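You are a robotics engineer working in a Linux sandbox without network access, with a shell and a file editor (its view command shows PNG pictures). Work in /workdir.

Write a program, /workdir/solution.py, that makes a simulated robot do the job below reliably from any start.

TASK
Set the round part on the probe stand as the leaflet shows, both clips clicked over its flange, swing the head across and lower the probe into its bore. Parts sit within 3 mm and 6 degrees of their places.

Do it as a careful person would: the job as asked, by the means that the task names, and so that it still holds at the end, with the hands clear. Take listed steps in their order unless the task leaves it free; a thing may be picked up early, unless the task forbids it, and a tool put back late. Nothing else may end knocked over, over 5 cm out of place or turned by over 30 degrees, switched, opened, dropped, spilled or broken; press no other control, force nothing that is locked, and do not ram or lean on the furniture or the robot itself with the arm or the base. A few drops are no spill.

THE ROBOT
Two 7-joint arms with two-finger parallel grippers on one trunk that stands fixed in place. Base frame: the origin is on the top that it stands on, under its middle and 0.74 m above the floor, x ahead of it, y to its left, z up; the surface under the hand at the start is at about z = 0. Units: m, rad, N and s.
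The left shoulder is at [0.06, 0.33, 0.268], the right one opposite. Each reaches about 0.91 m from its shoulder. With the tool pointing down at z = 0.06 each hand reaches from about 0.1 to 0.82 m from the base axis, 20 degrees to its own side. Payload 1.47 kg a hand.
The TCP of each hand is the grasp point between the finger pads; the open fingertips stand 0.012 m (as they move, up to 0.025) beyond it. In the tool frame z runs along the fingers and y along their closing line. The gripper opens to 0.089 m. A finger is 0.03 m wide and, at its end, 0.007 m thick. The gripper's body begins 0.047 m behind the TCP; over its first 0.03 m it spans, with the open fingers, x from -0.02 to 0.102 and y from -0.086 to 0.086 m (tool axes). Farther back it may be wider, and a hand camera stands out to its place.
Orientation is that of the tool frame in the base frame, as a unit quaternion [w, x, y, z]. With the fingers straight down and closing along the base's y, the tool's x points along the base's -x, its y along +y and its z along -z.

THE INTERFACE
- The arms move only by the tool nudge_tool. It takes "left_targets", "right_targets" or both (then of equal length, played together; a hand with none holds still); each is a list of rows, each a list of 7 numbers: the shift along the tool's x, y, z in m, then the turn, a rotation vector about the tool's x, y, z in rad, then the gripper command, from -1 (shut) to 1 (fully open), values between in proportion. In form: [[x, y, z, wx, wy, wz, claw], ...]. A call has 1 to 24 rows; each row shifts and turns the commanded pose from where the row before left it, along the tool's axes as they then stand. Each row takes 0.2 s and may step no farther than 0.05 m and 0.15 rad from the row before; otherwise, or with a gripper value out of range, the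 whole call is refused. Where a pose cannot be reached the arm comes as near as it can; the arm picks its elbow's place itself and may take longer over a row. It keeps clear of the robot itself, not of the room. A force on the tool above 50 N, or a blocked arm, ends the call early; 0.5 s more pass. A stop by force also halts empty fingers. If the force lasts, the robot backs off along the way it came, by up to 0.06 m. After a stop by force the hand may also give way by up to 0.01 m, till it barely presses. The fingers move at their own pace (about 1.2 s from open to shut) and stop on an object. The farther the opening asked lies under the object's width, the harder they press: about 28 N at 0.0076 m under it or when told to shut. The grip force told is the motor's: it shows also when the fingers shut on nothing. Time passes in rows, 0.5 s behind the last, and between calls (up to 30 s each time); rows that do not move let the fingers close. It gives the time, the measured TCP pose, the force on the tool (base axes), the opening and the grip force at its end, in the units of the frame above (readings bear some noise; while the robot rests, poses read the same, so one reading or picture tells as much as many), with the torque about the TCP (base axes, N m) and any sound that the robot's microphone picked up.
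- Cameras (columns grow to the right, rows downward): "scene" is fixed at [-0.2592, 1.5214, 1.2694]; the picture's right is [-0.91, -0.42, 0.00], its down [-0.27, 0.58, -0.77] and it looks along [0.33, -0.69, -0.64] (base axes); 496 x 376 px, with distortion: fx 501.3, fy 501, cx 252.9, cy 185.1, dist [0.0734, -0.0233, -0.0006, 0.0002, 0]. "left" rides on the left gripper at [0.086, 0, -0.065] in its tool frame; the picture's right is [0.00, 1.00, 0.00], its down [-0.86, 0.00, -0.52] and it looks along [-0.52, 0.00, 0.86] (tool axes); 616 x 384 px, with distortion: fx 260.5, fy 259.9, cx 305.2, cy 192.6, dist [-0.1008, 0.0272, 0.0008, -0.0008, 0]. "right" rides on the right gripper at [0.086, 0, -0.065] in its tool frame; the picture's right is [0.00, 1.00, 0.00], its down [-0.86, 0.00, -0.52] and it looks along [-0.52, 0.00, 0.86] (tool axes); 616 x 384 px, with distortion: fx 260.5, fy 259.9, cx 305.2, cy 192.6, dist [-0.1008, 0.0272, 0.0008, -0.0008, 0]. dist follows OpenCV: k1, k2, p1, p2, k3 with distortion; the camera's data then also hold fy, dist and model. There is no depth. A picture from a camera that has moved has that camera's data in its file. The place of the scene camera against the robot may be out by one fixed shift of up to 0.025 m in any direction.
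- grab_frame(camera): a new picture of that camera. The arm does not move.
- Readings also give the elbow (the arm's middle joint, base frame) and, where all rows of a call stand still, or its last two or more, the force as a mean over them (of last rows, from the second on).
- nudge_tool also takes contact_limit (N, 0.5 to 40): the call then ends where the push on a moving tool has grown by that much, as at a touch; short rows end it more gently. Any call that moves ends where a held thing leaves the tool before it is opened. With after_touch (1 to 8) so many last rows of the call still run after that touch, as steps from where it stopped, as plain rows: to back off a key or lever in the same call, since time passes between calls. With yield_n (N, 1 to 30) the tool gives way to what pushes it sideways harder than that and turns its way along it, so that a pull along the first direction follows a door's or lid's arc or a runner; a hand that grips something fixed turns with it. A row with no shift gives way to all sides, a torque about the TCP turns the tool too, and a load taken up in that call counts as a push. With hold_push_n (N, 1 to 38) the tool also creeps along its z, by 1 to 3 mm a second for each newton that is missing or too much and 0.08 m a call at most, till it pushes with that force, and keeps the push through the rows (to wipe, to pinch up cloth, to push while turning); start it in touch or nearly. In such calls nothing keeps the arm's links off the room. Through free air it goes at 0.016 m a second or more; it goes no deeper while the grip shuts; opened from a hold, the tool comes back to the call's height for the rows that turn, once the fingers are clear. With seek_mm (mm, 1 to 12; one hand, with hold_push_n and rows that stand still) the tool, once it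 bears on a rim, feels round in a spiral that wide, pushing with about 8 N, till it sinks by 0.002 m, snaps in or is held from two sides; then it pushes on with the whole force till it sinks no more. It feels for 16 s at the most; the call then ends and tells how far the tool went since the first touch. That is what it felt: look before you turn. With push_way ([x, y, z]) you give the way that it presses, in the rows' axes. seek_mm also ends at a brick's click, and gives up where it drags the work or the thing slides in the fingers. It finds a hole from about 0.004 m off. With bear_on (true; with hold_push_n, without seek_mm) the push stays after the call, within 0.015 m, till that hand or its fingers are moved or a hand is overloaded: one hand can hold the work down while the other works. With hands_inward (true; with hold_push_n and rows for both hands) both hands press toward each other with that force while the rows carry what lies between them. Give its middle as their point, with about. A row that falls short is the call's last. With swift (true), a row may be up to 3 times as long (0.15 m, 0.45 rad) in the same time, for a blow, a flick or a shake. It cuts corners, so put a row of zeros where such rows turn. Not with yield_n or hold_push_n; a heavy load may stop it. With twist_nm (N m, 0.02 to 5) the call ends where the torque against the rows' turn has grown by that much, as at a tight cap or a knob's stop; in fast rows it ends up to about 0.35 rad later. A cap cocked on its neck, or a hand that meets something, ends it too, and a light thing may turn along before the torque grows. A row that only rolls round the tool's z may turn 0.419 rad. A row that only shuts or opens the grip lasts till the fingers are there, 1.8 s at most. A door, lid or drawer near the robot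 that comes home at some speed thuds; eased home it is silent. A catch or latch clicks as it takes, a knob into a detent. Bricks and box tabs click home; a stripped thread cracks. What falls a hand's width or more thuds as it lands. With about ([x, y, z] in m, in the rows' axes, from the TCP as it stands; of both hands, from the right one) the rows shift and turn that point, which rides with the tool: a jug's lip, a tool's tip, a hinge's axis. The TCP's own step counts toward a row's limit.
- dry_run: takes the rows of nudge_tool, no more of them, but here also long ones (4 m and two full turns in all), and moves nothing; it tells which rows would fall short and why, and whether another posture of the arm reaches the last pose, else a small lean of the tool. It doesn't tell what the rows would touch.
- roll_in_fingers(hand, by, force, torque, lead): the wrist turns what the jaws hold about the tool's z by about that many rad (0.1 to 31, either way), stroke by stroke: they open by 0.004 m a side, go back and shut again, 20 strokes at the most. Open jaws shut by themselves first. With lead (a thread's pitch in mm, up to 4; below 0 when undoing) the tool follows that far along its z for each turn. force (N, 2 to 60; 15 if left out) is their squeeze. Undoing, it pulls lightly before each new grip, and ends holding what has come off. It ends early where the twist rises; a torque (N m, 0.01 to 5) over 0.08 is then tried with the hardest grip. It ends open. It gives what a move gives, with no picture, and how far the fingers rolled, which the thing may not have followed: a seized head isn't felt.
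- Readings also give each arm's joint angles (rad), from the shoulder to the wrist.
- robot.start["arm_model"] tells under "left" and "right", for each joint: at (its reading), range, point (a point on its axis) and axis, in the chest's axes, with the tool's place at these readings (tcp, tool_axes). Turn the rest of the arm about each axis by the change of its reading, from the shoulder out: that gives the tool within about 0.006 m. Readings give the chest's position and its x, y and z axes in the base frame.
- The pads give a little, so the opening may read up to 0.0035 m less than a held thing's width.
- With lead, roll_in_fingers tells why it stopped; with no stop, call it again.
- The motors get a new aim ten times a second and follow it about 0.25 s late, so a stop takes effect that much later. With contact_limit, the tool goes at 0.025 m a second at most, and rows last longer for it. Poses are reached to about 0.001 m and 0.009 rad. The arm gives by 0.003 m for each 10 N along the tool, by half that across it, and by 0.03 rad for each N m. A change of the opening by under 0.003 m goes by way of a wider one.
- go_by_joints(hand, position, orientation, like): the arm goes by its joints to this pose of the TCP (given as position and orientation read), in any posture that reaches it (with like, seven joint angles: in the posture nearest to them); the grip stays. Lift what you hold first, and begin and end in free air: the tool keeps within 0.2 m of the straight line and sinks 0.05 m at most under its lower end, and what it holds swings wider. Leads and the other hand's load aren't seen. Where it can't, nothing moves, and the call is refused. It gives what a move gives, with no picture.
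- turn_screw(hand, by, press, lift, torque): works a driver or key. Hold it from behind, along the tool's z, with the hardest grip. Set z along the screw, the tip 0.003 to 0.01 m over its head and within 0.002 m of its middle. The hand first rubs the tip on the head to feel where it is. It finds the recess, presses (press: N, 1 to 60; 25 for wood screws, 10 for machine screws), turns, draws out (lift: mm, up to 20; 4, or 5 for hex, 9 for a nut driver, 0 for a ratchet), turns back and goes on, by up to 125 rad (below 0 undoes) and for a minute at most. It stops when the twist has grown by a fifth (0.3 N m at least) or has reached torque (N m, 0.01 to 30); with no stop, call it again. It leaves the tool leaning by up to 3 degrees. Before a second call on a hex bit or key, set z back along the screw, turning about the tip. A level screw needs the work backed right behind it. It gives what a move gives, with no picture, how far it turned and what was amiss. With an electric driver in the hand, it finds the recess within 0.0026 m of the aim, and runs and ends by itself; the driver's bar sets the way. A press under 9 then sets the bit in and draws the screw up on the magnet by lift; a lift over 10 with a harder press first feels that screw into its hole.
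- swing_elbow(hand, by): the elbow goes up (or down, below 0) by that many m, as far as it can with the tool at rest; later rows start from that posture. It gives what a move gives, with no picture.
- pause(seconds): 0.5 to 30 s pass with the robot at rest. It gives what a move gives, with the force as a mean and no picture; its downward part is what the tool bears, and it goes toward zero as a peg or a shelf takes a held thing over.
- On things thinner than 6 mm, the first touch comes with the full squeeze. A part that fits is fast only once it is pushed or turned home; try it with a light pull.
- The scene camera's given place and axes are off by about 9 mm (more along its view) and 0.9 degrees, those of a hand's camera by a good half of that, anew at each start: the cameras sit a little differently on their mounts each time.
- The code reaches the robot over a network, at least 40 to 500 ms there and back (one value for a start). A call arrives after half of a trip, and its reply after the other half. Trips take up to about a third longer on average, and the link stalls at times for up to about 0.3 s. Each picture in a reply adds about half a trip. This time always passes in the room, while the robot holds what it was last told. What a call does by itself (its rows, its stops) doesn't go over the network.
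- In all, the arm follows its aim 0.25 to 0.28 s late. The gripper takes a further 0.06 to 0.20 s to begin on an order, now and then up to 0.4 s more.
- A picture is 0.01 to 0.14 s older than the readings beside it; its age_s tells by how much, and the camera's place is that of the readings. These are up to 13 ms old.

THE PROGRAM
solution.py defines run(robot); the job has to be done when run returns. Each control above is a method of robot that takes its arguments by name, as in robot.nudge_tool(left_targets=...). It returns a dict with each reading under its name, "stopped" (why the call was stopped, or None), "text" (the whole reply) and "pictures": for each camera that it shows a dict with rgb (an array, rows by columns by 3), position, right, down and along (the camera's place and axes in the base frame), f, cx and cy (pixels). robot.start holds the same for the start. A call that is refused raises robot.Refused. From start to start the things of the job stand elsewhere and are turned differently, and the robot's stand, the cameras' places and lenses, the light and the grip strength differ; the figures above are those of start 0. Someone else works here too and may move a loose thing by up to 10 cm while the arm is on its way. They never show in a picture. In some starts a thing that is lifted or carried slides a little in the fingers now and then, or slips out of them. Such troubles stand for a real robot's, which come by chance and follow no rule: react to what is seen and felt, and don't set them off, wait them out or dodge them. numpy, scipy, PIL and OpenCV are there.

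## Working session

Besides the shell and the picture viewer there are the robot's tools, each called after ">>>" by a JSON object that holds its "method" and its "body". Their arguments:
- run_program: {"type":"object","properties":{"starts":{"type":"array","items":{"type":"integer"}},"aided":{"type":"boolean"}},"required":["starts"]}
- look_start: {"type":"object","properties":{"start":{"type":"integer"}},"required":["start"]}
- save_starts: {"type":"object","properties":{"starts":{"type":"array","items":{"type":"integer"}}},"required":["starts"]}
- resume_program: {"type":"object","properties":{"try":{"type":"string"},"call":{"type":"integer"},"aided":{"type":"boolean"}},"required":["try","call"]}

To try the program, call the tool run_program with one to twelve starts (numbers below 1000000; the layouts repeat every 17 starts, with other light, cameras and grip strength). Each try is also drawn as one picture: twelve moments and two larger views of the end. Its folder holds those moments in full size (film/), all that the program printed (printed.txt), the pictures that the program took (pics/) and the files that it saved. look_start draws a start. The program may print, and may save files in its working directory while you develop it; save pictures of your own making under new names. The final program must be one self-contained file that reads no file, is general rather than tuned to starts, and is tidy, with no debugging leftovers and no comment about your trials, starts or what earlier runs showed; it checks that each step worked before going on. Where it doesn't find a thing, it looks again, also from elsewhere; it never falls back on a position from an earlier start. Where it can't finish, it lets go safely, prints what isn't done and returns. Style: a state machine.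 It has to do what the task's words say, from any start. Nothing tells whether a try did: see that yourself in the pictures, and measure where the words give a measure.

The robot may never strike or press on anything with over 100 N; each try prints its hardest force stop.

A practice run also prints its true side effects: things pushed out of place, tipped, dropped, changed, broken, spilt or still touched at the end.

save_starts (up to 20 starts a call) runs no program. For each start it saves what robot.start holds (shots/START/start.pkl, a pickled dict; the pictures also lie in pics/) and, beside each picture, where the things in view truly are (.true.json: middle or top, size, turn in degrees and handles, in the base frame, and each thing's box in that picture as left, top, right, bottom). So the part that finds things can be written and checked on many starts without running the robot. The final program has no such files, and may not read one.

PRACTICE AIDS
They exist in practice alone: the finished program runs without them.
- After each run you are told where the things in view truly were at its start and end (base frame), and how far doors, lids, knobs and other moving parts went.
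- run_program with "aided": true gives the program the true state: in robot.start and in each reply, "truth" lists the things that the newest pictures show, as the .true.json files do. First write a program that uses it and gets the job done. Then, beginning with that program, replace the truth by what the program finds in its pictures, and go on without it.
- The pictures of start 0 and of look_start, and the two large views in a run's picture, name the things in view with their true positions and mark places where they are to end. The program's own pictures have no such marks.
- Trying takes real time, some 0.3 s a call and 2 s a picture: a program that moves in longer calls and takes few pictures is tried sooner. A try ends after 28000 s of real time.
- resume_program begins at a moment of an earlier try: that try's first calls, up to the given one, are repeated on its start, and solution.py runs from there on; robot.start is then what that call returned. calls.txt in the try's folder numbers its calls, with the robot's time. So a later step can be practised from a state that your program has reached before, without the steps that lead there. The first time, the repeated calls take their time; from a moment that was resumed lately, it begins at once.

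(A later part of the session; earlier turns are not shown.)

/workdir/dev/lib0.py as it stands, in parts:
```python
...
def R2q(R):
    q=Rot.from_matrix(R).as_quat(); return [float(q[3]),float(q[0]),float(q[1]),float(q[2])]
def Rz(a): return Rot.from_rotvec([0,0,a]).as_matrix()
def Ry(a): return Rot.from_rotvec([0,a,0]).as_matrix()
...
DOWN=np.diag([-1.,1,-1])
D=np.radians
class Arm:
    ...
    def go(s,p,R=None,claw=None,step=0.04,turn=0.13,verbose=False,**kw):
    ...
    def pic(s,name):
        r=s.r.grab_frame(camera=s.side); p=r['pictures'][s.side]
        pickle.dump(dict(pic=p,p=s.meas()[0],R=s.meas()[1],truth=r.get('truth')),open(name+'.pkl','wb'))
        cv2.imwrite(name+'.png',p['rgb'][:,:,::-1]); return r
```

```bash
cd /workdir; cat > dev/mos.py <<'E'
import sys,cv2,numpy as np
# usage: mos.py out ncol scale rot files...
out,n,sc,rot=sys.argv[1],int(sys.argv[2]),float(sys.argv[3]),int(sys.argv[4])
ims=[]
for f in sys.argv[5:]:
    crop=None
    if '@' in f: f,c=f.split('@'); crop=list(map(int,c.split(',')))
    im=cv2.imread(f)
    if crop: im=im[crop[1]:crop[3],crop[0]:crop[2]]
    if rot: im=im[::-1,::-1]
    im=cv2.resize(im,None,fx=sc,fy=sc,interpolation=cv2.INTER_CUBIC if sc>1 else cv2.INTER_AREA)
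    cv2.putText(im,f.split('/')[-1][:-4],(3,14),0,0.5,(0,0,255),1); ims.append(im)
h=max(i.shape[0] for i in ims);w=max(i.shape[1] for i in ims)
ims=[cv2.copyMakeBorder(i,0,h-i.shape[0],0,w-i.shape[1],0) for i in ims]
while len(ims)%n: ims.append(ims[0]*0)
cv2.imwrite(out,np.vstack([np.hstack(ims[i:i+n]) for i in range(0,len(ims),n)]))
E
r=runs/002_start0; python3 dev/mos.py pics/a.png 2 1.5 1 $r/l_all.png $r/l00.png $r/l01.png $r/l02.png
```

```text
(no output)
```

View /workdir/pics/a.png

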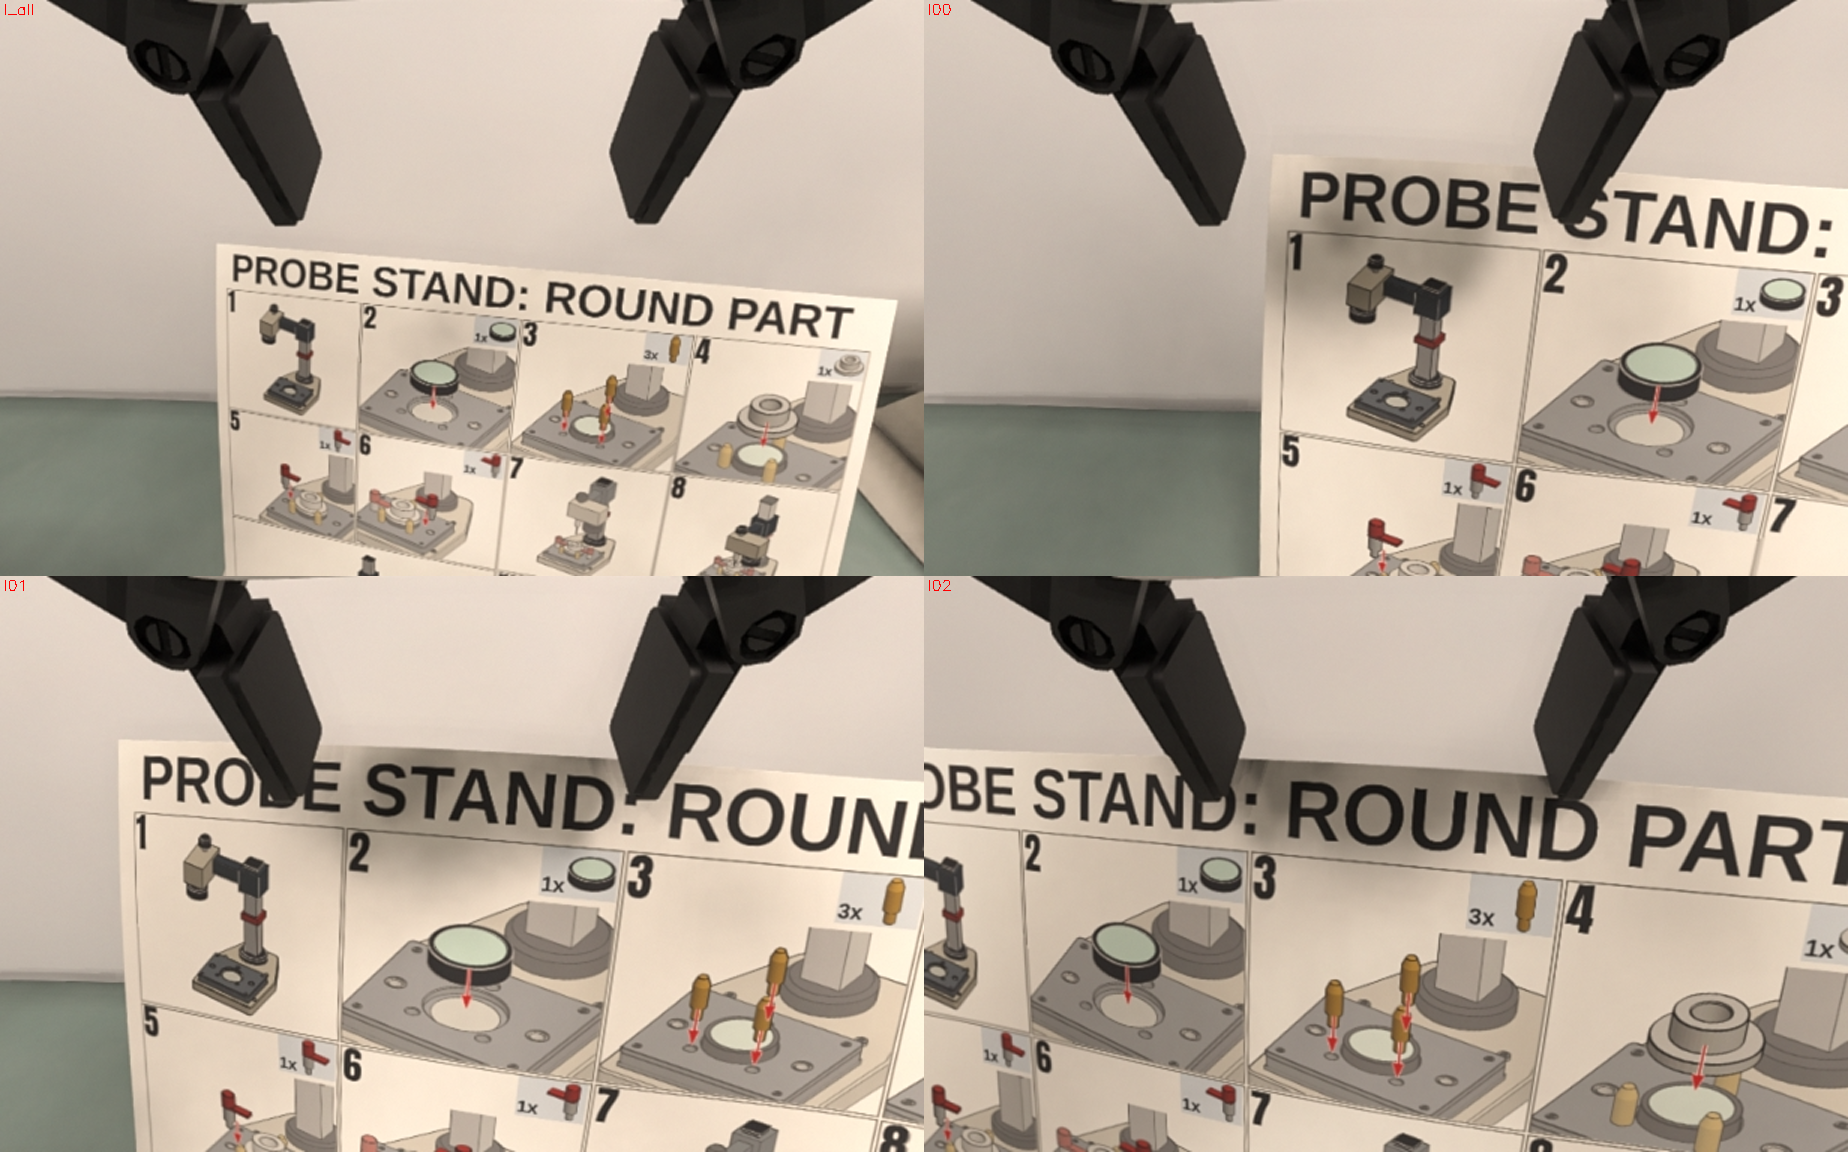

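```bash
cd /workdir; cat dev/lib0.py > solution.py; cat >> solution.py <<'E'
def look(a,name,target,dist,yaw,tilt=0,via=None):
    R=Rz(D(yaw))@Ry(D(-tilt))@DOWN
    along=R@np.array([-0.2,0,0.98]); cam=np.array(target)-dist*along
    p=cam-R@np.array([0.086,0,-0.065])
    if via: 
        a.go([a.p[0],a.p[1],via]); a.go([p[0],p[1],via],R)
    a.go(p,R); a.pic(name)
def run(robot):
    a=Arm(robot,'left')
    R=Rz(D(-9))@Ry(D(-5))@DOWN
    a.go([0.55,0.55,0.36],R)
    for i,y in enumerate([0.60,0.52,0.44,0.36]):
        a.go([0.575+(y-0.473)*0.158,y,0.215],R); a.pic(f'l0{i}')
    for i,y in enumerate([0.42,0.55]):
        a.go([0.535+(y-0.473)*0.158,y,0.16],R); a.pic(f'l1{i}')
    a.go([0.55,0.55,0.36],R)
    look(a,'stage0',[0.26,0.518,0.04],0.14,0,0,via=0.36)
    look(a,'stage1',[0.26,0.518,0.04],0.14,0,25)
    look(a,'part',[0.126,0.548,0.01],0.11,-90,25,via=0.2)
    look(a,'clip',[0.198,0.33,0.01],0.1,0,0,via=0.2)
    look(a,'clip2',[0.198,0.33,0.01],0.1,-90,0)
    look(a,'clip3',[0.198,0.33,0.01],0.1,-90,35)
    look(a,'pin',[0.351,0.215,0.02],0.1,0,40,via=0.2)
    look(a,'clip4',[0.348,0.356,0.01],0.1,0,0)
    look(a,'clip5',[0.348,0.356,0.01],0.11,0,35)
    look(a,'head',[0.37,0.6,0.15],0.25,30,45,via=0.3)
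E
```

```text
(no output)
```

>>> {"method": "run_program", "body": {"starts": [0], "aided": true}}

```text
start 0: the program ran to its end; ended at 64 s after 44 calls; force stops 2, the hardest at 72 N; side effects: none; picture: runs/003_start0/film.png
truly, at the start (base frame, m): glass insert middle [0.332, 0.675, 0.007], turned 53.0 degrees; round part middle [0.126, 0.548, 0.012], turned -125.0 degrees; centring pin middle [0.351, 0.215, 0.019], turned -169.0 degrees; centring pin middle [0.081, 0.405, 0.019], turned -157.0 degrees; centring pin middle [0.16, 0.37, 0.006], turned -149.0 degrees; stage clip middle [0.198, 0.33, 0.007], turned -29.0 degrees; stage clip middle [0.348, 0.356, 0.007], turned -23.0 degrees; leaflet middle [0.623, -0.115, 0.133], turned -90.0 degrees; blue mandrel middle [0.058, 0.75, 0.025], turned 90.0 degrees; blue mandrel middle [0.112, 0.75, 0.025], turned 90.0 degrees; blue mandrel middle [0.058, 0.804, 0.025], turned 90.0 degrees; datum ball middle [0.166, 0.75, 0.031], turned 90.0 degrees; blue mandrel middle [0.112, 0.804, 0.025], turned 90.0 degrees; datum ball middle [0.166, 0.804, 0.031], turned 90.0 degrees; carrying knob middle [-0.01, 0.818, 0.02], turned 90.0 degrees; mandrel holder middle [0.139, 0.777, 0.01], turned -90.0 degrees
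truly, at the end (base frame, m): glass insert middle [0.332, 0.675, 0.007], turned 53.0 degrees; round part middle [0.126, 0.548, 0.012], turned -125.0 degrees; centring pin middle [0.351, 0.215, 0.019], turned -169.0 degrees; centring pin middle [0.081, 0.405, 0.019], turned -157.0 degrees; centring pin middle [0.16, 0.37, 0.006], turned -149.0 degrees; stage clip middle [0.198, 0.33, 0.007], turned -29.0 degrees; stage clip middle [0.348, 0.356, 0.007], turned -23.0 degrees; small probe head middle [0.364, 0.599, 0.2], slid to 0.0 (shut 0.0, open 0.05); leaflet middle [0.623, -0.115, 0.133], turned -90.0 degrees; swivel column middle [0.386, 0.518, 0.118], turned to 4.3 degrees (shut 0.0, open 90.0); lamp housing middle [0.291, -0.115, 0.037], turned -90.0 degrees; pin holder middle [0.269, 0.34, 0.01], turned -90.0 degrees; leaflet middle [0.586, 0.473, 0.133], turned -99.0 degrees; datum ball middle [0.166, 0.75, 0.031], turned 90.0 degrees
truly, parts that move: small probe head slides from 0 (shut) to 50 (open) mm: 0 at the start, 0 to 0 on the way, 0 at the end; swivel column turns from 0 (shut) to 90 (open) degrees: 0 at the start, 0 to 4.3 on the way, 4.3 at the end
go [0.55 0.55 0.36] err mm [ 1.3 -1.7 -1.2] deg [0.05 0.05 0.05] t 3.6
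go [0.5951 0.6    0.215 ] err mm [-0.4 -0.6 -0.9] deg [0.06 0.17 0.05] t 5.4
go [0.5824 0.52   0.215 ] err mm [ 0.7  1.5 -0.3] deg [0.16 0.04 0.17] t 7.4
go [0.5698 0.44   0.215 ] err mm [ 0.4 -0.2  0.2] deg [0.16 0.04 0.17] t 9.4
go [0.5571 0.36   0.215 ] err mm [ 0.9 -0.3 -0.8] deg [0.16 0.04 0.17] t 11.4
go [0.5266 0.42   0.16  ] err mm [ 0.5  0.5 -1. ] deg [0.05 0.05 0.05] t 13.4
go [0.5472 0.55   0.16  ] err mm [ 1.   0.8 -2. ] deg [0.05 0.05 0.05] t 15.6
go [0.55 0.55 0.36] err mm [2.  0.1 0. ] deg [ 0.04 -0.06  0.16] t 18.4
go [0.55 0.55 0.36] err mm [ 2.   0.  -0.1] deg [0.05 0.05 0.05] t 19.4
go [0.318 0.518 0.36 ] err mm [ 0.3 -2.3  1.3] deg [-0.23 -0.23  0.11] t 21.6
STOP stopped in row 7 (left hand): the force on the tool passed its limit at 50 N (the readings are from after the stop); the commanded pose is now the measured one
go [0.2821 0.518  0.1299] err mm [-0.5 -1.2 -1. ] deg [-0.11  0.18 -0.02] t 26.2
go [0.2821 0.518  0.2   ] err mm [-0.4 -0.2 -0.4] deg [-0.05 -0.07  0.22] t 28.0
go [0.126  0.5081 0.2   ] err mm [-0.3 -1.3  0.2] deg [-0.16 -0.   -0.  ] t 31.5
go [0.126  0.5081 0.0758] err mm [-0.5 -1.6  0.4] deg [-0.5   0.18  0.04] t 33.1
go [0.126  0.5081 0.2   ] err mm [-0.9 -2.4 -0.8] deg [-0.16  0.19  0.12] t 35.3
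go [0.264 0.33  0.2  ] err mm [ 0.5 -0.7 -0.1] deg [-0.11  0.11  0.23] t 38.9
go [0.264 0.33  0.043] err mm [ 0.1 -3.3  0.5] deg [-0.11  0.34  0.11] t 41.2
go [0.198 0.264 0.043] err mm [65.3 62.7  0.9] deg [-0.    0.18 88.62] t 42.9
go [0.198  0.2949 0.0749] err mm [ 65.4  31.8 -31. ] deg [27.65 27.17 85.56] t 44.5
go [0.198  0.2949 0.2   ] err mm [137.2  31.6 -53.1] deg [27.63 27.2  85.67] t 46.8
go [0.3803 0.215  0.2   ] err mm [  6.7 245.1 -87.3] deg [20.63 32.27 62.95] t 49.8
go [0.3803 0.215  0.0877] err mm [ -1.4 245.3  15.4] deg [20.61 32.78 62.7 ] t 50.9
STOP stopped in row 5 (left hand): the force on the tool passed its limit at 72 N (the readings are from after the stop); the commanded pose is now the measured one
go [0.3759 0.356  0.0818] err mm [-12.7  65.8  18.7] deg [ 9.24 22.43 32.99] t 56.4
go [0.3759 0.356  0.3   ] err mm [74.7 56.5  0.2] deg [ 9.31 22.42 33.13] t 59.7
go [0.2818 0.5491 0.3   ] err mm [  0.9 -27.   78.6] deg [ 9.27 22.56 33.14] t 62.6
go [0.2818 0.5491 0.3027] err mm [  2.2 -27.7  78.1] deg [ 9.17 22.54 33.1 ] t 63.6
```

```bash
cd /workdir; r=runs/003_start0; python3 dev/mos.py pics/a.png 2 1.5 1 $r/l00.png $r/l02.png $r/l10.png $r/l11.png;  python3 dev/mos.py pics/b.png 2 1.5 1 $r/stage0.png $r/stage1.png $r/part.png $r/clip.png
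```

```text
(no output)
```

View /workdir/pics/a.png

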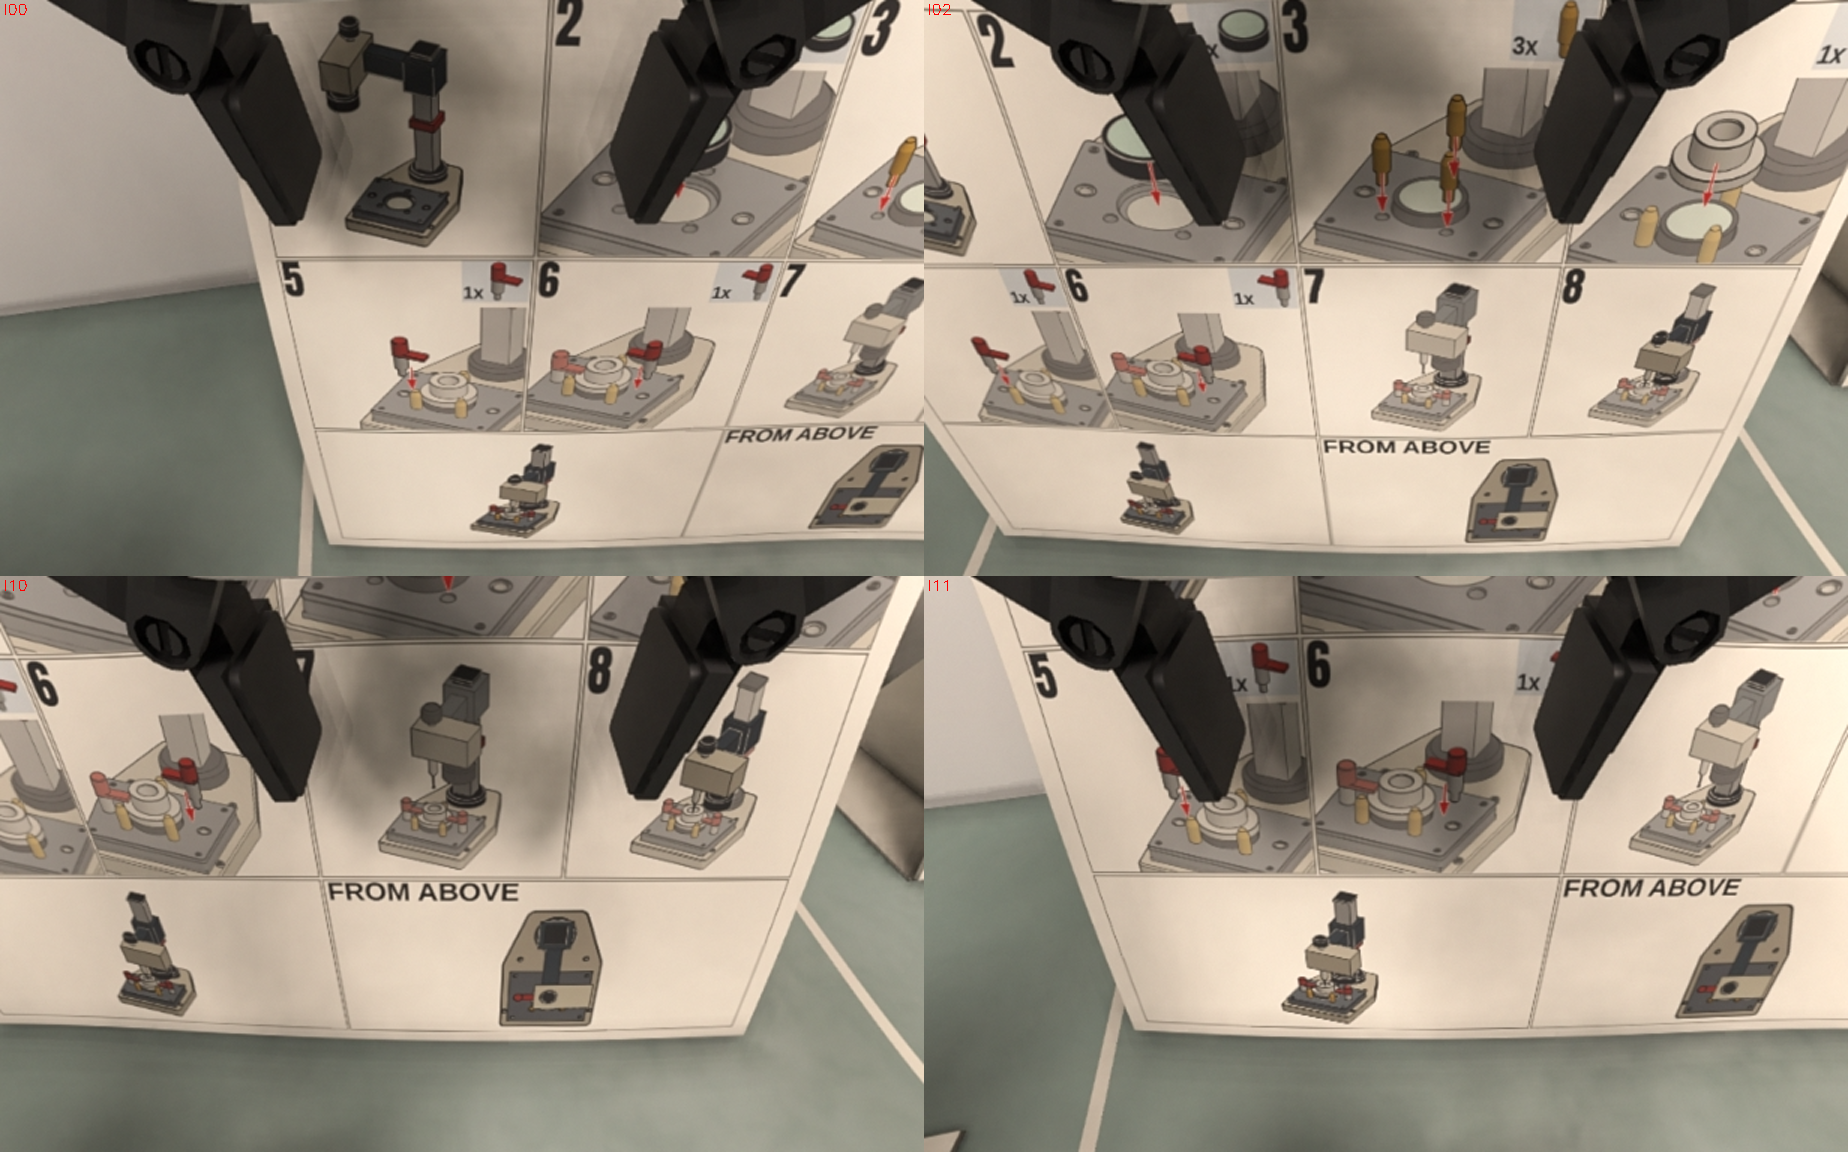

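View /workdir/pics/b.png

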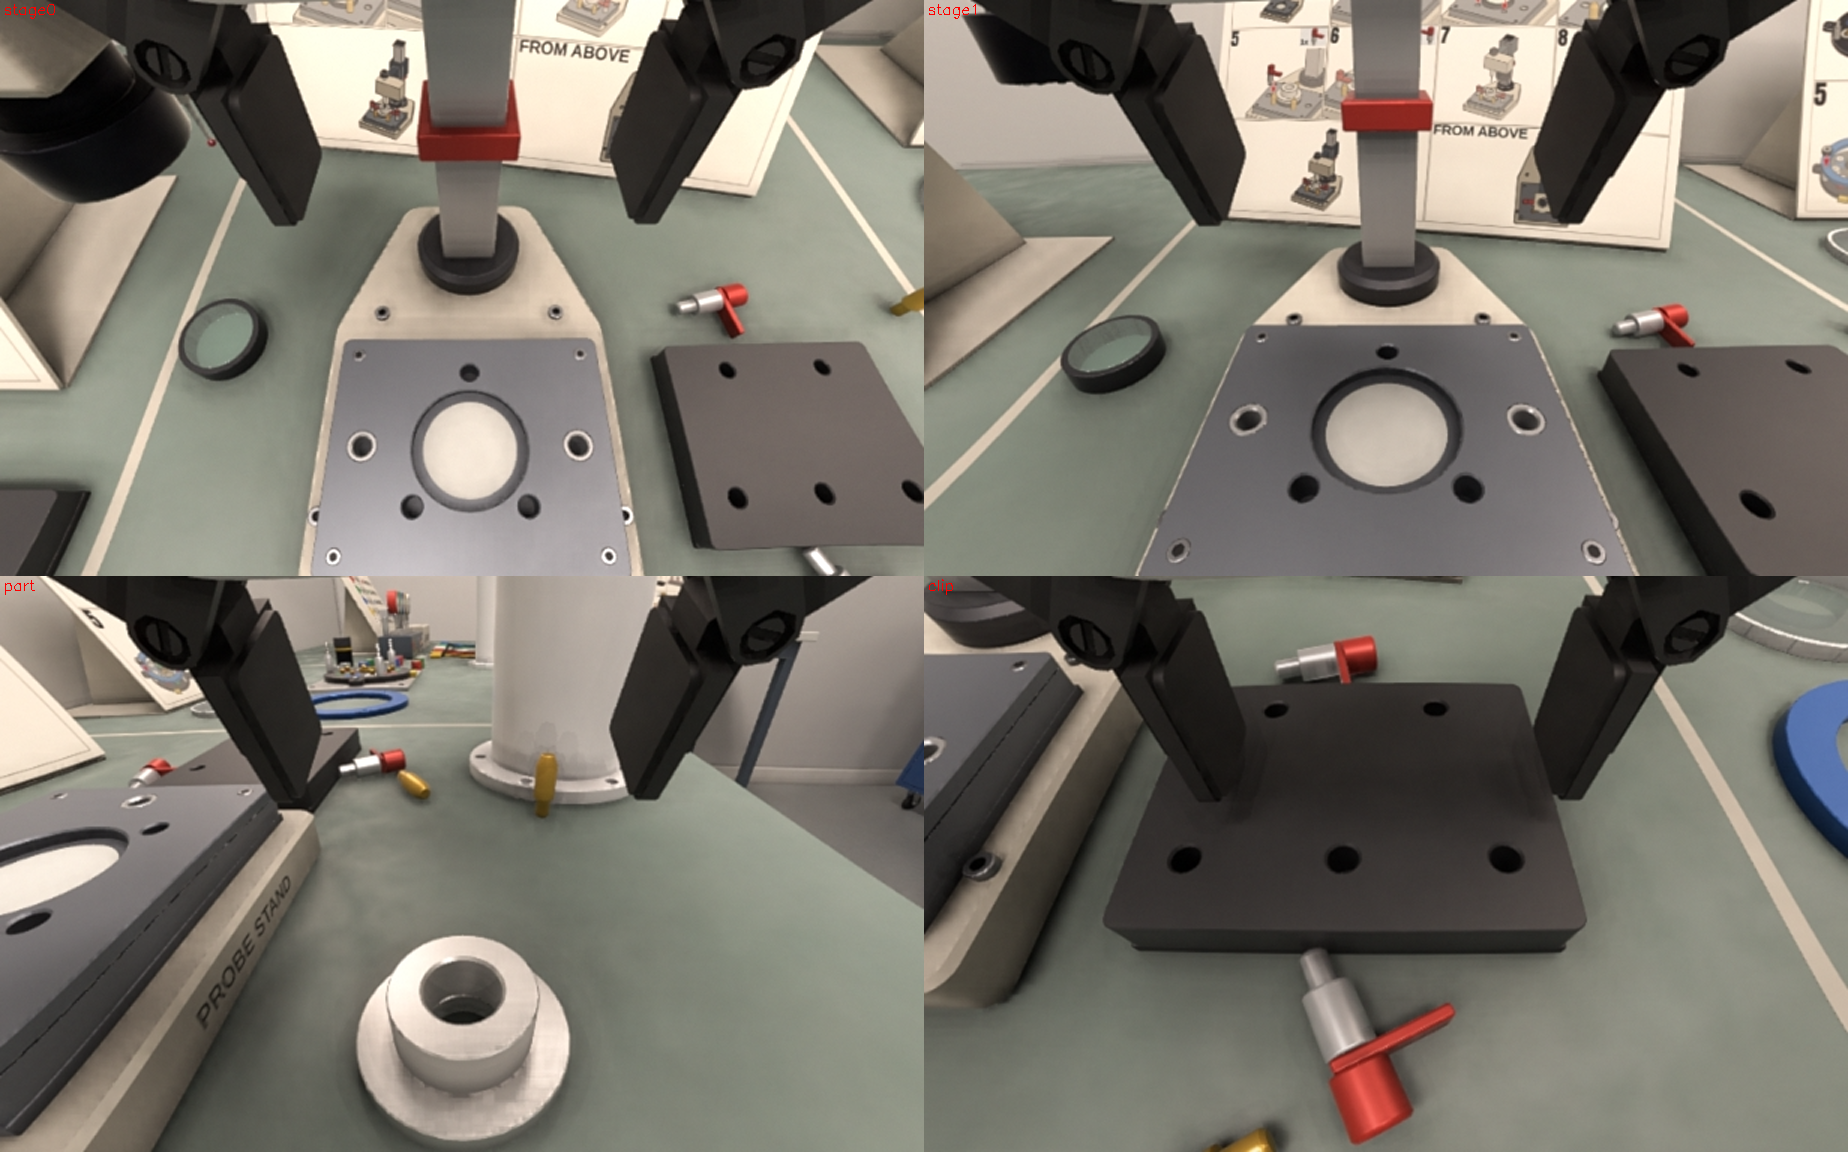

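```bash
cd /workdir; cat dev/lib0.py > solution.py; cat >> solution.py <<'E'
def short(r): return '\n'.join(l for l in r['text'].split('\n') if not l.startswith(('right_','chest','left_torque','left_gripper','left_finger','left_elbow')))
def dry(a,p,R):
    row=[*map(float,a.R.T@(np.array(p)-a.p)),*map(float,Rot.from_matrix(a.R.T@R).as_rotvec()),1.0]
    r=a.r.dry_run(left_targets=[row]); print('DRY',p,{k:v for k,v in r.items() if k not in('truth','pictures')})
def run(robot):
    a=Arm(robot,'left')
    a.go([0.264,0.33,0.3],DOWN)
    dry(a,[0.264,0.33,0.05],DOWN)
    dry(a,[0.2,0.33,0.05],DOWN)
    dry(a,[0.17,0.33,0.05],DOWN)
    dry(a,[0.17,0.33,0.05],Rz(D(90))@DOWN)
    dry(a,[0.15,0.33,0.02],Ry(D(40))@DOWN)
    dry(a,[0.9,0.33,0.02],DOWN)
    r=a.go([0.264,0.33,0.06],DOWN); print(short(r))
    r=a.go([0.2,0.33,0.06],DOWN); print(short(r))
    r=robot.nudge_tool(left_targets=[[0,0,-0.02,0,0,0,1]]); print(short(r))
    try:
        r=robot.go_by_joints(hand='left',position=[0.2,0.33,0.2],orientation=R2q(Rz(D(180))@DOWN)); print(short(r))
        r=robot.swing_elbow(hand='left',by=-0.1); print(short(r), r['left_elbow'])
    except robot.Refused as e: print('REF',e)
E
```

```text
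(no output)
```

>>> {"method": "run_program", "body": {"starts": [0]}}

```text
start 0: the program ran to its end; ended at 16 s after 12 calls; force stops 0; side effects: none; picture: runs/004_start0/film.png
truly, at the start (base frame, m): glass insert middle [0.332, 0.675, 0.007], turned 53.0 degrees; round part middle [0.126, 0.548, 0.012], turned -125.0 degrees; centring pin middle [0.351, 0.215, 0.019], turned -169.0 degrees; centring pin middle [0.081, 0.405, 0.019], turned -157.0 degrees; centring pin middle [0.16, 0.37, 0.006], turned -149.0 degrees; stage clip middle [0.198, 0.33, 0.007], turned -29.0 degrees; stage clip middle [0.348, 0.356, 0.007], turned -23.0 degrees; leaflet middle [0.623, -0.115, 0.133], turned -90.0 degrees; blue mandrel middle [0.058, 0.75, 0.025], turned 90.0 degrees; blue mandrel middle [0.112, 0.75, 0.025], turned 90.0 degrees; blue mandrel middle [0.058, 0.804, 0.025], turned 90.0 degrees; datum ball middle [0.166, 0.75, 0.031], turned 90.0 degrees; blue mandrel middle [0.112, 0.804, 0.025], turned 90.0 degrees; datum ball middle [0.166, 0.804, 0.031], turned 90.0 degrees; carrying knob middle [-0.01, 0.818, 0.02], turned 90.0 degrees; mandrel holder middle [0.139, 0.777, 0.01], turned -90.0 degrees
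truly, at the end (base frame, m): glass insert middle [0.332, 0.675, 0.007], turned 53.0 degrees; round part middle [0.126, 0.548, 0.012], turned -125.0 degrees; centring pin middle [0.351, 0.215, 0.019], turned -169.0 degrees; centring pin middle [0.081, 0.405, 0.019], turned -157.0 degrees; centring pin middle [0.16, 0.37, 0.006], turned -149.0 degrees; stage clip middle [0.198, 0.33, 0.007], turned -29.0 degrees; stage clip middle [0.348, 0.356, 0.007], turned -23.0 degrees; pin holder middle [0.269, 0.34, 0.01], turned -90.0 degrees; leaflet middle [0.623, -0.115, 0.133], turned -90.0 degrees; swivel column middle [0.386, 0.518, 0.118], turned to 0.0 degrees (shut 0.0, open 90.0); small probe head middle [0.37, 0.6, 0.2], slid to 0.0 (shut 0.0, open 0.05); blue bezel middle [0.276, 0.088, 0.004], turned -90.0 degrees; lamp housing middle [0.291, -0.115, 0.037], turned -90.0 degrees; clear window ring middle [0.436, 0.071, 0.004], turned 90.0 degrees; leaflet middle [0.586, 0.473, 0.133], turned -99.0 degrees
truly, parts that move: swivel column turns from 0 (shut) to 90 (open) degrees: 0 at the start, 0 to 0 on the way, 0 at the end; small probe head slides from 0 (shut) to 50 (open) mm: 0 at the start, 0 to 0 on the way, 0 at the end
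ow 1 (row 1: the arm would meet the robot's body; short by 0.194 m and 1.134 rad; no clear posture reaches the last pose from here)"}
DRY [0.15, 0.33, 0.02] {'stopped': None, 'text': "left hand would fall short: row 1 (row 1: the arm would meet the robot's body; short by 0.077 m and 0.175 rad; no clear posture reaches the last pose from here; it does with the tool turned by [-0.14, 0.192, 0.122] rad about the base axes)", 'left hand would fall short': "row 1 (row 1: the arm would meet the robot's body; short by 0.077 m and 0.175 rad; no clear posture reaches the last pose from here; it does with the tool turned by [-0.14, 0.192, 0.122] rad about the base axes)"}
DRY [0.9, 0.33, 0.02] {'stopped': None, 'text': 'left hand would fall short: row 1 (row 1: the arm is stretched; short by 0.129 m and 0.0 rad; no clear posture reaches the last pose from here)', 'left hand would fall short': 'row 1 (row 1: the arm is stretched; short by 0.129 m and 0.0 rad; no clear posture reaches the last pose from here)'}
go [0.264 0.33  0.06 ] err mm [ 0.9 -1.1  0.3] deg [0.   0.11 0.  ] t 8.3
t: 8.3
left_position: [0.2649, 0.3289, 0.0603]
left_orientation: [-0.001, 0.0, 1.0, 0.0]
left_contact_force: [0.3, -0.1, 0.5]
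left_joint angles: [-0.257, -0.705, 0.421, 3.142, 0.421, 0.707, 2.885]
left joints allow a turn about the tool's z of: [6.283, -0.175]
go [0.2  0.33 0.06] err mm [61.3 -1.3  0.2] deg [ 0.   -0.11  0.  ] t 9.4
t: 9.4
left_position: [0.2613, 0.3287, 0.0602]
left_orientation: [0.001, 0.0, 1.0, 0.0]
left_contact_force: [-0.5, 0.2, 0.0]
left_joint angles: [-0.246, -0.735, 0.419, 3.156, 0.426, 0.721, 2.887]
left hand out of reach, approached as far as the arm can: row 1 (row 1: the arm would meet the robot's body; short by 0.029 m and 0.0 rad)
left joints allow a turn about the tool's z of: [6.109, 0.0]
t: 10.4
left_position: [0.2612, 0.3284, 0.0797]
left_orientation: [0.0, 0.0, 1.0, 0.0]
left_contact_force: [0.0, 0.2, 0.3]
left_joint angles: [-0.298, -0.853, 0.463, 3.129, 0.457, 0.864, 2.85]
left joints allow a turn about the tool's z of: [6.283, -0.175]
t: 14.0
left_position: [0.2003, 0.3301, 0.1999]
left_orientation: [0.0, 1.0, -0.002, 0.0]
left_contact_force: [-0.3, 0.5, -0.7]
left_joint angles: [0.651, -1.522, -0.414, 2.941, -0.417, 1.705, 0.567]
t: 15.7
left_position: [0.2, 0.3302, 0.2006]
left_orientation: [0.0, 1.0, -0.001, 0.001]
left_contact_force: [0.1, 0.5, -0.6]
left_joint angles: [1.255, -1.84, -0.586, 2.875, -0.649, 2.058, 1.087] [-0.0018, 0.6212, 0.2345]
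```

```bash
cd /workdir; head -6 runs/004_start0/printed.txt | cut -c1-330; python3 dev/mos.py pics/a.png 3 1 0 runs/004_start0/film/{03,06,11}*.png; python3 -c "
import cv2;print(cv2.imread('runs/004_start0/film.png').shape, cv2.imread('pics/a.png').shape)"
```

```text
go [0.264 0.33  0.3  ] err mm [ 0.8 -0.9 -1.1] deg [0.23 0.23 0.  ] t 3.1
DRY [0.264, 0.33, 0.05] {'stopped': None, 'text': 'every row is in reach', 'every row is in reach': ''}
DRY [0.2, 0.33, 0.05] {'stopped': None, 'text': "left hand would fall short: row 1 (row 1: the arm would meet the robot's body; short by 0.15 m and 0.0 rad; no clear posture reaches the last pose from here; it does with the tool turned by [-0.367, 0.367, 0.0] rad about the base axes)", 'left hand would fall short': "row 1 (row 1
DRY [0.17, 0.33, 0.05] {'stopped': None, 'text': "left hand would fall short: row 1 (row 1: the arm would meet the robot's body; short by 0.168 m and 0.0 rad; no clear posture reaches the last pose from here)", 'left hand would fall short': "row 1 (row 1: the arm would meet the robot's body; short by 0.168 m and 0.0 rad; no clea
DRY [0.17, 0.33, 0.05] {'stopped': None, 'text': "left hand would fall short: row 1 (row 1: the arm would meet the robot's body; short by 0.194 m and 1.134 rad; no clear posture reaches the last pose from here)", 'left hand would fall short': "row 1 (row 1: the arm would meet the robot's body; short by 0.194 m and 1.134 rad; no 
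DRY [0.15, 0.33, 0.02] {'stopped': None, 'text': "left hand would fall short: row 1 (row 1: the arm would meet the robot's body; short by 0.077 m and 0.175 rad; no clear posture reaches the last pose from here; it does with the tool turned by [-0.14, 0.192, 0.122] rad about the base axes)", 'left hand would fall short': "row 1 (
(1000, 1280, 3) (400, 1920, 3)
```

View /workdir/runs/004_start0/film.png

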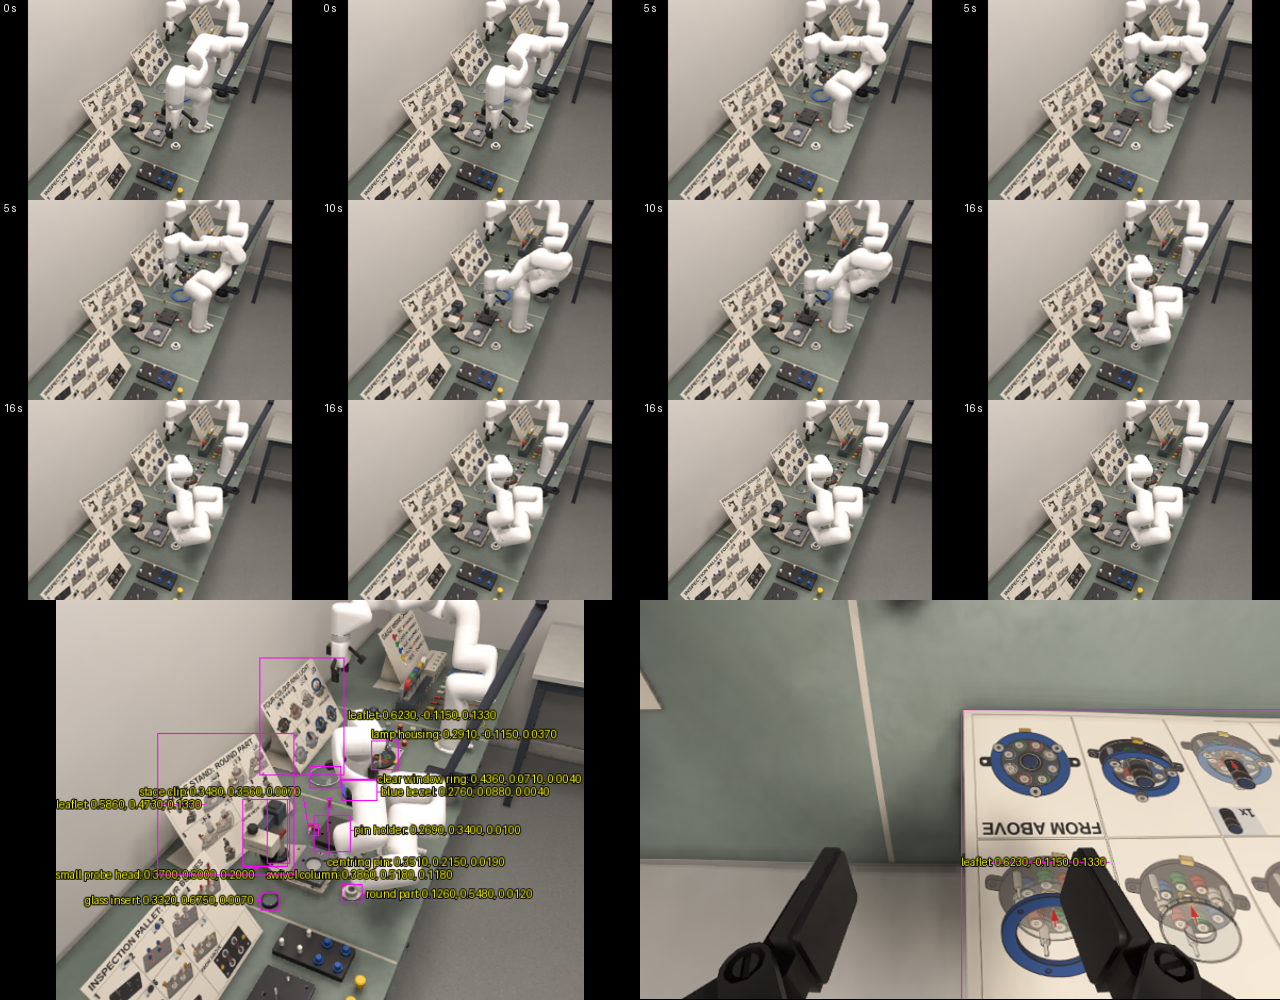

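```bash
cd /workdir; cat > t.py <<'E'
import pickle, numpy as np
from scipy.spatial.transform import Rotation as Rot
np.set_printoptions(precision=4,suppress=True,linewidth=150)
for st in (0,5):
  s=pickle.load(open(f'shots/{st}/start.pkl','rb'))
  for side in('left','right'):
    m=s['arm_model'][side]
    P=np.array(m['point']+[m['tcp']]);A=np.array(m['axis']+m['tool_axes']);A/=np.linalg.norm(A,axis=1)[:,None]
    for j in range(7):
        R=Rot.from_rotvec(-m['at'][j]*A[j]).as_matrix()
        P[j+1:]=(P[j+1:]-P[j])@R.T+P[j]; A[j+1:]=A[j+1:]@R.T
    print(st,side);print(np.hstack([P,A[:8]]));print(A[7:].ravel())
E
python3 t.py
```

```text
0 left
[[ 0.06    0.33    0.      0.      0.     -1.    ]
 [ 0.06    0.33    0.      0.      1.      0.    ]
 [ 0.06    0.33    0.293   0.      0.     -1.    ]
 [ 0.1126  0.33    0.293   0.      1.     -0.    ]
 [ 0.035   0.33    0.6355  0.     -0.     -1.    ]
 [ 0.035   0.33    0.6355 -0.0001  1.      0.    ]
 [-0.0409  0.33    0.7325  0.0001  0.     -1.    ]
 [-0.0409  0.33    0.8823 -1.     -0.0001 -0.0001]]
[-1.     -0.0001 -0.0001  0.0001 -1.     -0.     -0.0001 -0.      1.    ]
0 right
[[ 0.06   -0.33    0.      0.      0.      1.    ]
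 [ 0.06   -0.33    0.      0.      1.      0.    ]
 [ 0.06   -0.33    0.2931  0.     -0.      1.    ]
 [ 0.1125 -0.3301  0.293   0.      1.     -0.    ]
 [ 0.0351 -0.3301  0.6355 -0.      0.      1.    ]
 [ 0.0351 -0.3301  0.6355 -0.      1.      0.    ]
 [-0.0409 -0.33    0.7325 -0.      0.      1.    ]
 [-0.0409 -0.33    0.8823 -1.     -0.     -0.    ]]
[-1. -0. -0.  0. -1.  0. -0.  0.  1.]
5 left
[[ 0.06    0.33    0.      0.      0.     -1.    ]
 [ 0.06    0.33    0.     -0.      1.      0.    ]
 [ 0.06    0.33    0.293   0.0001 -0.     -1.    ]
 [ 0.1125  0.33    0.2931  0.      1.      0.    ]
 [ 0.0351  0.33    0.6355 -0.      0.     -1.    ]
 [ 0.0351  0.33    0.6355  0.      1.      0.0001]
 [-0.041   0.33    0.7325 -0.      0.0001 -1.    ]
 [-0.041   0.33    0.8823 -1.      0.0001  0.    ]]
[-1.      0.0001  0.     -0.0001 -1.     -0.0001  0.     -0.0001  1.    ]
5 right
[[ 0.06   -0.33    0.      0.      0.      1.    ]
 [ 0.06   -0.33    0.      0.0001  1.      0.    ]
 [ 0.06   -0.33    0.2931 -0.     -0.      1.    ]
 [ 0.1125 -0.33    0.2931  0.0001  1.     -0.    ]
 [ 0.035  -0.33    0.6356 -0.      0.      1.    ]
 [ 0.035  -0.33    0.6356  0.0001  1.     -0.    ]
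 [-0.041  -0.33    0.7326 -0.0001  0.0001  1.    ]
 [-0.041  -0.33    0.8824 -1.     -0.     -0.0001]]
[-1.     -0.     -0.0001  0.     -1.      0.0001 -0.0001  0.0001  1.    ]
```

```bash
cd /workdir; cat > dev/kin0.py <<'E'
import numpy as np
def rz(a):
    a=np.asarray(a,float); c,s=np.cos(a),np.sin(a); o=np.zeros(a.shape+(3,3)); o[...,0,0]=c;o[...,1,1]=c;o[...,0,1]=-s;o[...,1,0]=s;o[...,2,2]=1; return o
def ry(a):
    a=np.asarray(a,float); c,s=np.cos(a),np.sin(a); o=np.zeros(a.shape+(3,3)); o[...,0,0]=c;o[...,2,2]=c;o[...,0,2]=s;o[...,2,0]=-s;o[...,1,1]=1; return o
UP=np.array([0.0525,0,0.293]);FO=np.array([-0.0775,0,0.3425]);HA=np.array([-0.076,0,0.247]);FLIP=np.diag([-1.,-1,1])
LO=np.array([-3.054,-2.024,-3.054,-0.052,-3.054,-1.658,-3.054]);HI=np.array([3.054,2.059,3.054,3.159,3.054,3.106,3.054])
class Kin:
    def __init__(s,side):
        g=1 if side=='left' else -1
        s.S=np.array([0.06,0.33*g,0.268]); s.sg=np.array([-g,1,-g,1,-g,1,-g])
    def frames(s,q):
        q=np.atleast_2d(q)*s.sg; R=[];cur=np.eye(3)
        for j in range(7):
            cur=cur@(ry if j%2 else rz)(q[:,j]); R.append(cur)
        S=np.broadcast_to(s.S,(len(q),3));E=S+R[2]@UP;W=E+R[3]@FO;T=W+R[5]@HA
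        R[6]=R[6]@FLIP
        return np.stack([S,S,E,E,W,W,T],1),np.stack(R,1)
    def ik(s,p,R,q7=np.linspace(-3.05,3.05,123)):
        R6=R@FLIP@rz(-q7); d=np.asarray(p)-R6@HA-s.S; y6=R6[:,:,1]
        l1,l2=np.linalg.norm(UP),np.linalg.norm(FO)
        with np.errstate(invalid='ignore'):
            q4=np.arctan2(UP[0],UP[2])-np.arctan2(FO[0],FO[2])+np.arccos(((d*d).sum(1)-l1*l1-l2*l2)/(2*l1*l2))
            d4=ry(-q4)@UP+FO; u=d-(d*y6).sum(1)[:,None]*y6; n=np.linalg.norm(u,axis=1); u/=n[:,None]; v=np.cross(y6,u)
            c=d4[:,2]/n; sn=np.sqrt(1-c*c); out=[]
            for a in(1,-1):
                z=c[:,None]*u+a*sn[:,None]*v; x=(d-d4[:,2:]*z)/d4[:,:1]; R4=np.stack([x,np.cross(z,x),z],2)
                R3=R4@ry(-q4); M=R4.transpose(0,2,1)@R6
                q5=np.arctan2(-M[:,0,1],M[:,1,1]);q6=np.arctan2(-M[:,2,0],M[:,2,2])
                for b in(1,-1):
                    out.append(np.stack([np.arctan2(b*R3[:,1,2],b*R3[:,0,2]),b*np.arccos(np.clip(R3[:,2,2],-1,1)),np.arctan2(b*R3[:,2,1],-b*R3[:,2,0]),q4,q5,q6,q7],1)*s.sg)
            q=np.concatenate(out); return q[((q>LO)&(q<HI)).all(1)]
if __name__=='__main__':
    np.set_printoptions(precision=3,suppress=True)
    k=Kin('left'); q=np.array([-0.257, -0.705, 0.421, 3.142, 0.421, 0.707, 2.885]); P,R=k.frames(q); print(P[0,6],R[0,6])
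    Q=k.ik(P[0,6],R[0,6]); print(len(Q),Q[np.abs(Q-q).sum(1).argmin()], np.abs(k.frames(Q)[0][:,6]-P[0,6]).max())
    k=Kin('right'); q=np.array([1.829, -0.689, -1.539, 1.937, -0.719, 1.309, -2.62]); P,R=k.frames(q); print(P[0,6],R[0,6])
    Q=k.ik(P[0,6],R[0,6]); print(len(Q),Q[np.abs(Q-q).sum(1).argmin()], np.abs(k.frames(Q)[0][:,6]-P[0,6]).max())
E
python3 dev/kin0.py
cat dev/lib0.py > solution.py; sed '/^if __name__/,$d' dev/kin0.py >> solution.py; cat >> solution.py <<'E'
def snap(robot,a,name,last,cam='right'):
    r=robot.grab_frame(camera=cam); p=r['pictures'][cam]
    pickle.dump(dict(pic=p,state={k:v for k,v in last.items() if k not in('pictures','truth')}),open(name+'.pkl','wb'))
    cv2.imwrite(name+'.png',p['rgb'][:,:,::-1])
def run(robot):
    a=Arm(robot,'left'); b=Arm(robot,'right')
    a.go([0.35,0.45,0.4],DOWN); a.go([0.35,0.15,0.35],DOWN)
    x=np.array([0,-0.52,-0.854]);z=np.array([0,0.854,-0.52]);Rb=Rot.from_matrix(np.stack([x,np.cross(z,x),z],1)).as_matrix()
    b.go([0.45,-0.2,0.4],DOWN)
    cam=np.array([0.35,-0.13,0.42]); b.go(cam-Rb@np.array([0.086,0,-0.065]),Rb)
    for i,yaw in enumerate([0,90,180]):
        r=a.go([0.35,0.15,0.30],Rz(D(yaw))@DOWN); snap(robot,a,f'g{yaw}',r)
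    r=a.go([0.35,0.10,0.35],Rz(D(90))@DOWN)
    for c in [1,0.5,0,-0.3,-0.6,-0.8,-1]:
        r=a.go(a.p,claw=c); print(c,r['left_finger_gap'],r['left_gripper_force']); snap(robot,a,f'c{c}',r)
    r=a.go([0.35,0.10,0.35],DOWN);snap(robot,a,f'side',r)
    r=a.go([0.35,0.10,0.35],DOWN,claw=1);snap(robot,a,f'side1',r)
    a.go([0.4,0.33,0.33],DOWN)
    cam=np.array([0.25,-0.1,0.40]); r=b.go(cam-Rb@np.array([0.086,0,-0.065]),Rb); snap(robot,a,'arm0',r)
    r=a.go([0.27,0.33,0.25],DOWN); snap(robot,a,'arm1',r)
E
```

```text
[0.265 0.329 0.06 ] [[-1.    -0.001 -0.002]
 [-0.001  1.    -0.   ]
 [ 0.002 -0.    -1.   ]]
186 [-0.241 -0.701  0.397  3.143  0.397  0.702  2.9  ] 7.771561172376096e-16
[ 0.55  -0.33   0.217] [[-1.     0.001  0.002]
 [ 0.001  1.    -0.   ]
 [-0.002 -0.    -1.   ]]
120 [ 1.832 -0.723 -1.524  1.933 -0.749  1.33  -2.6  ] 9.992007221626409e-16
```

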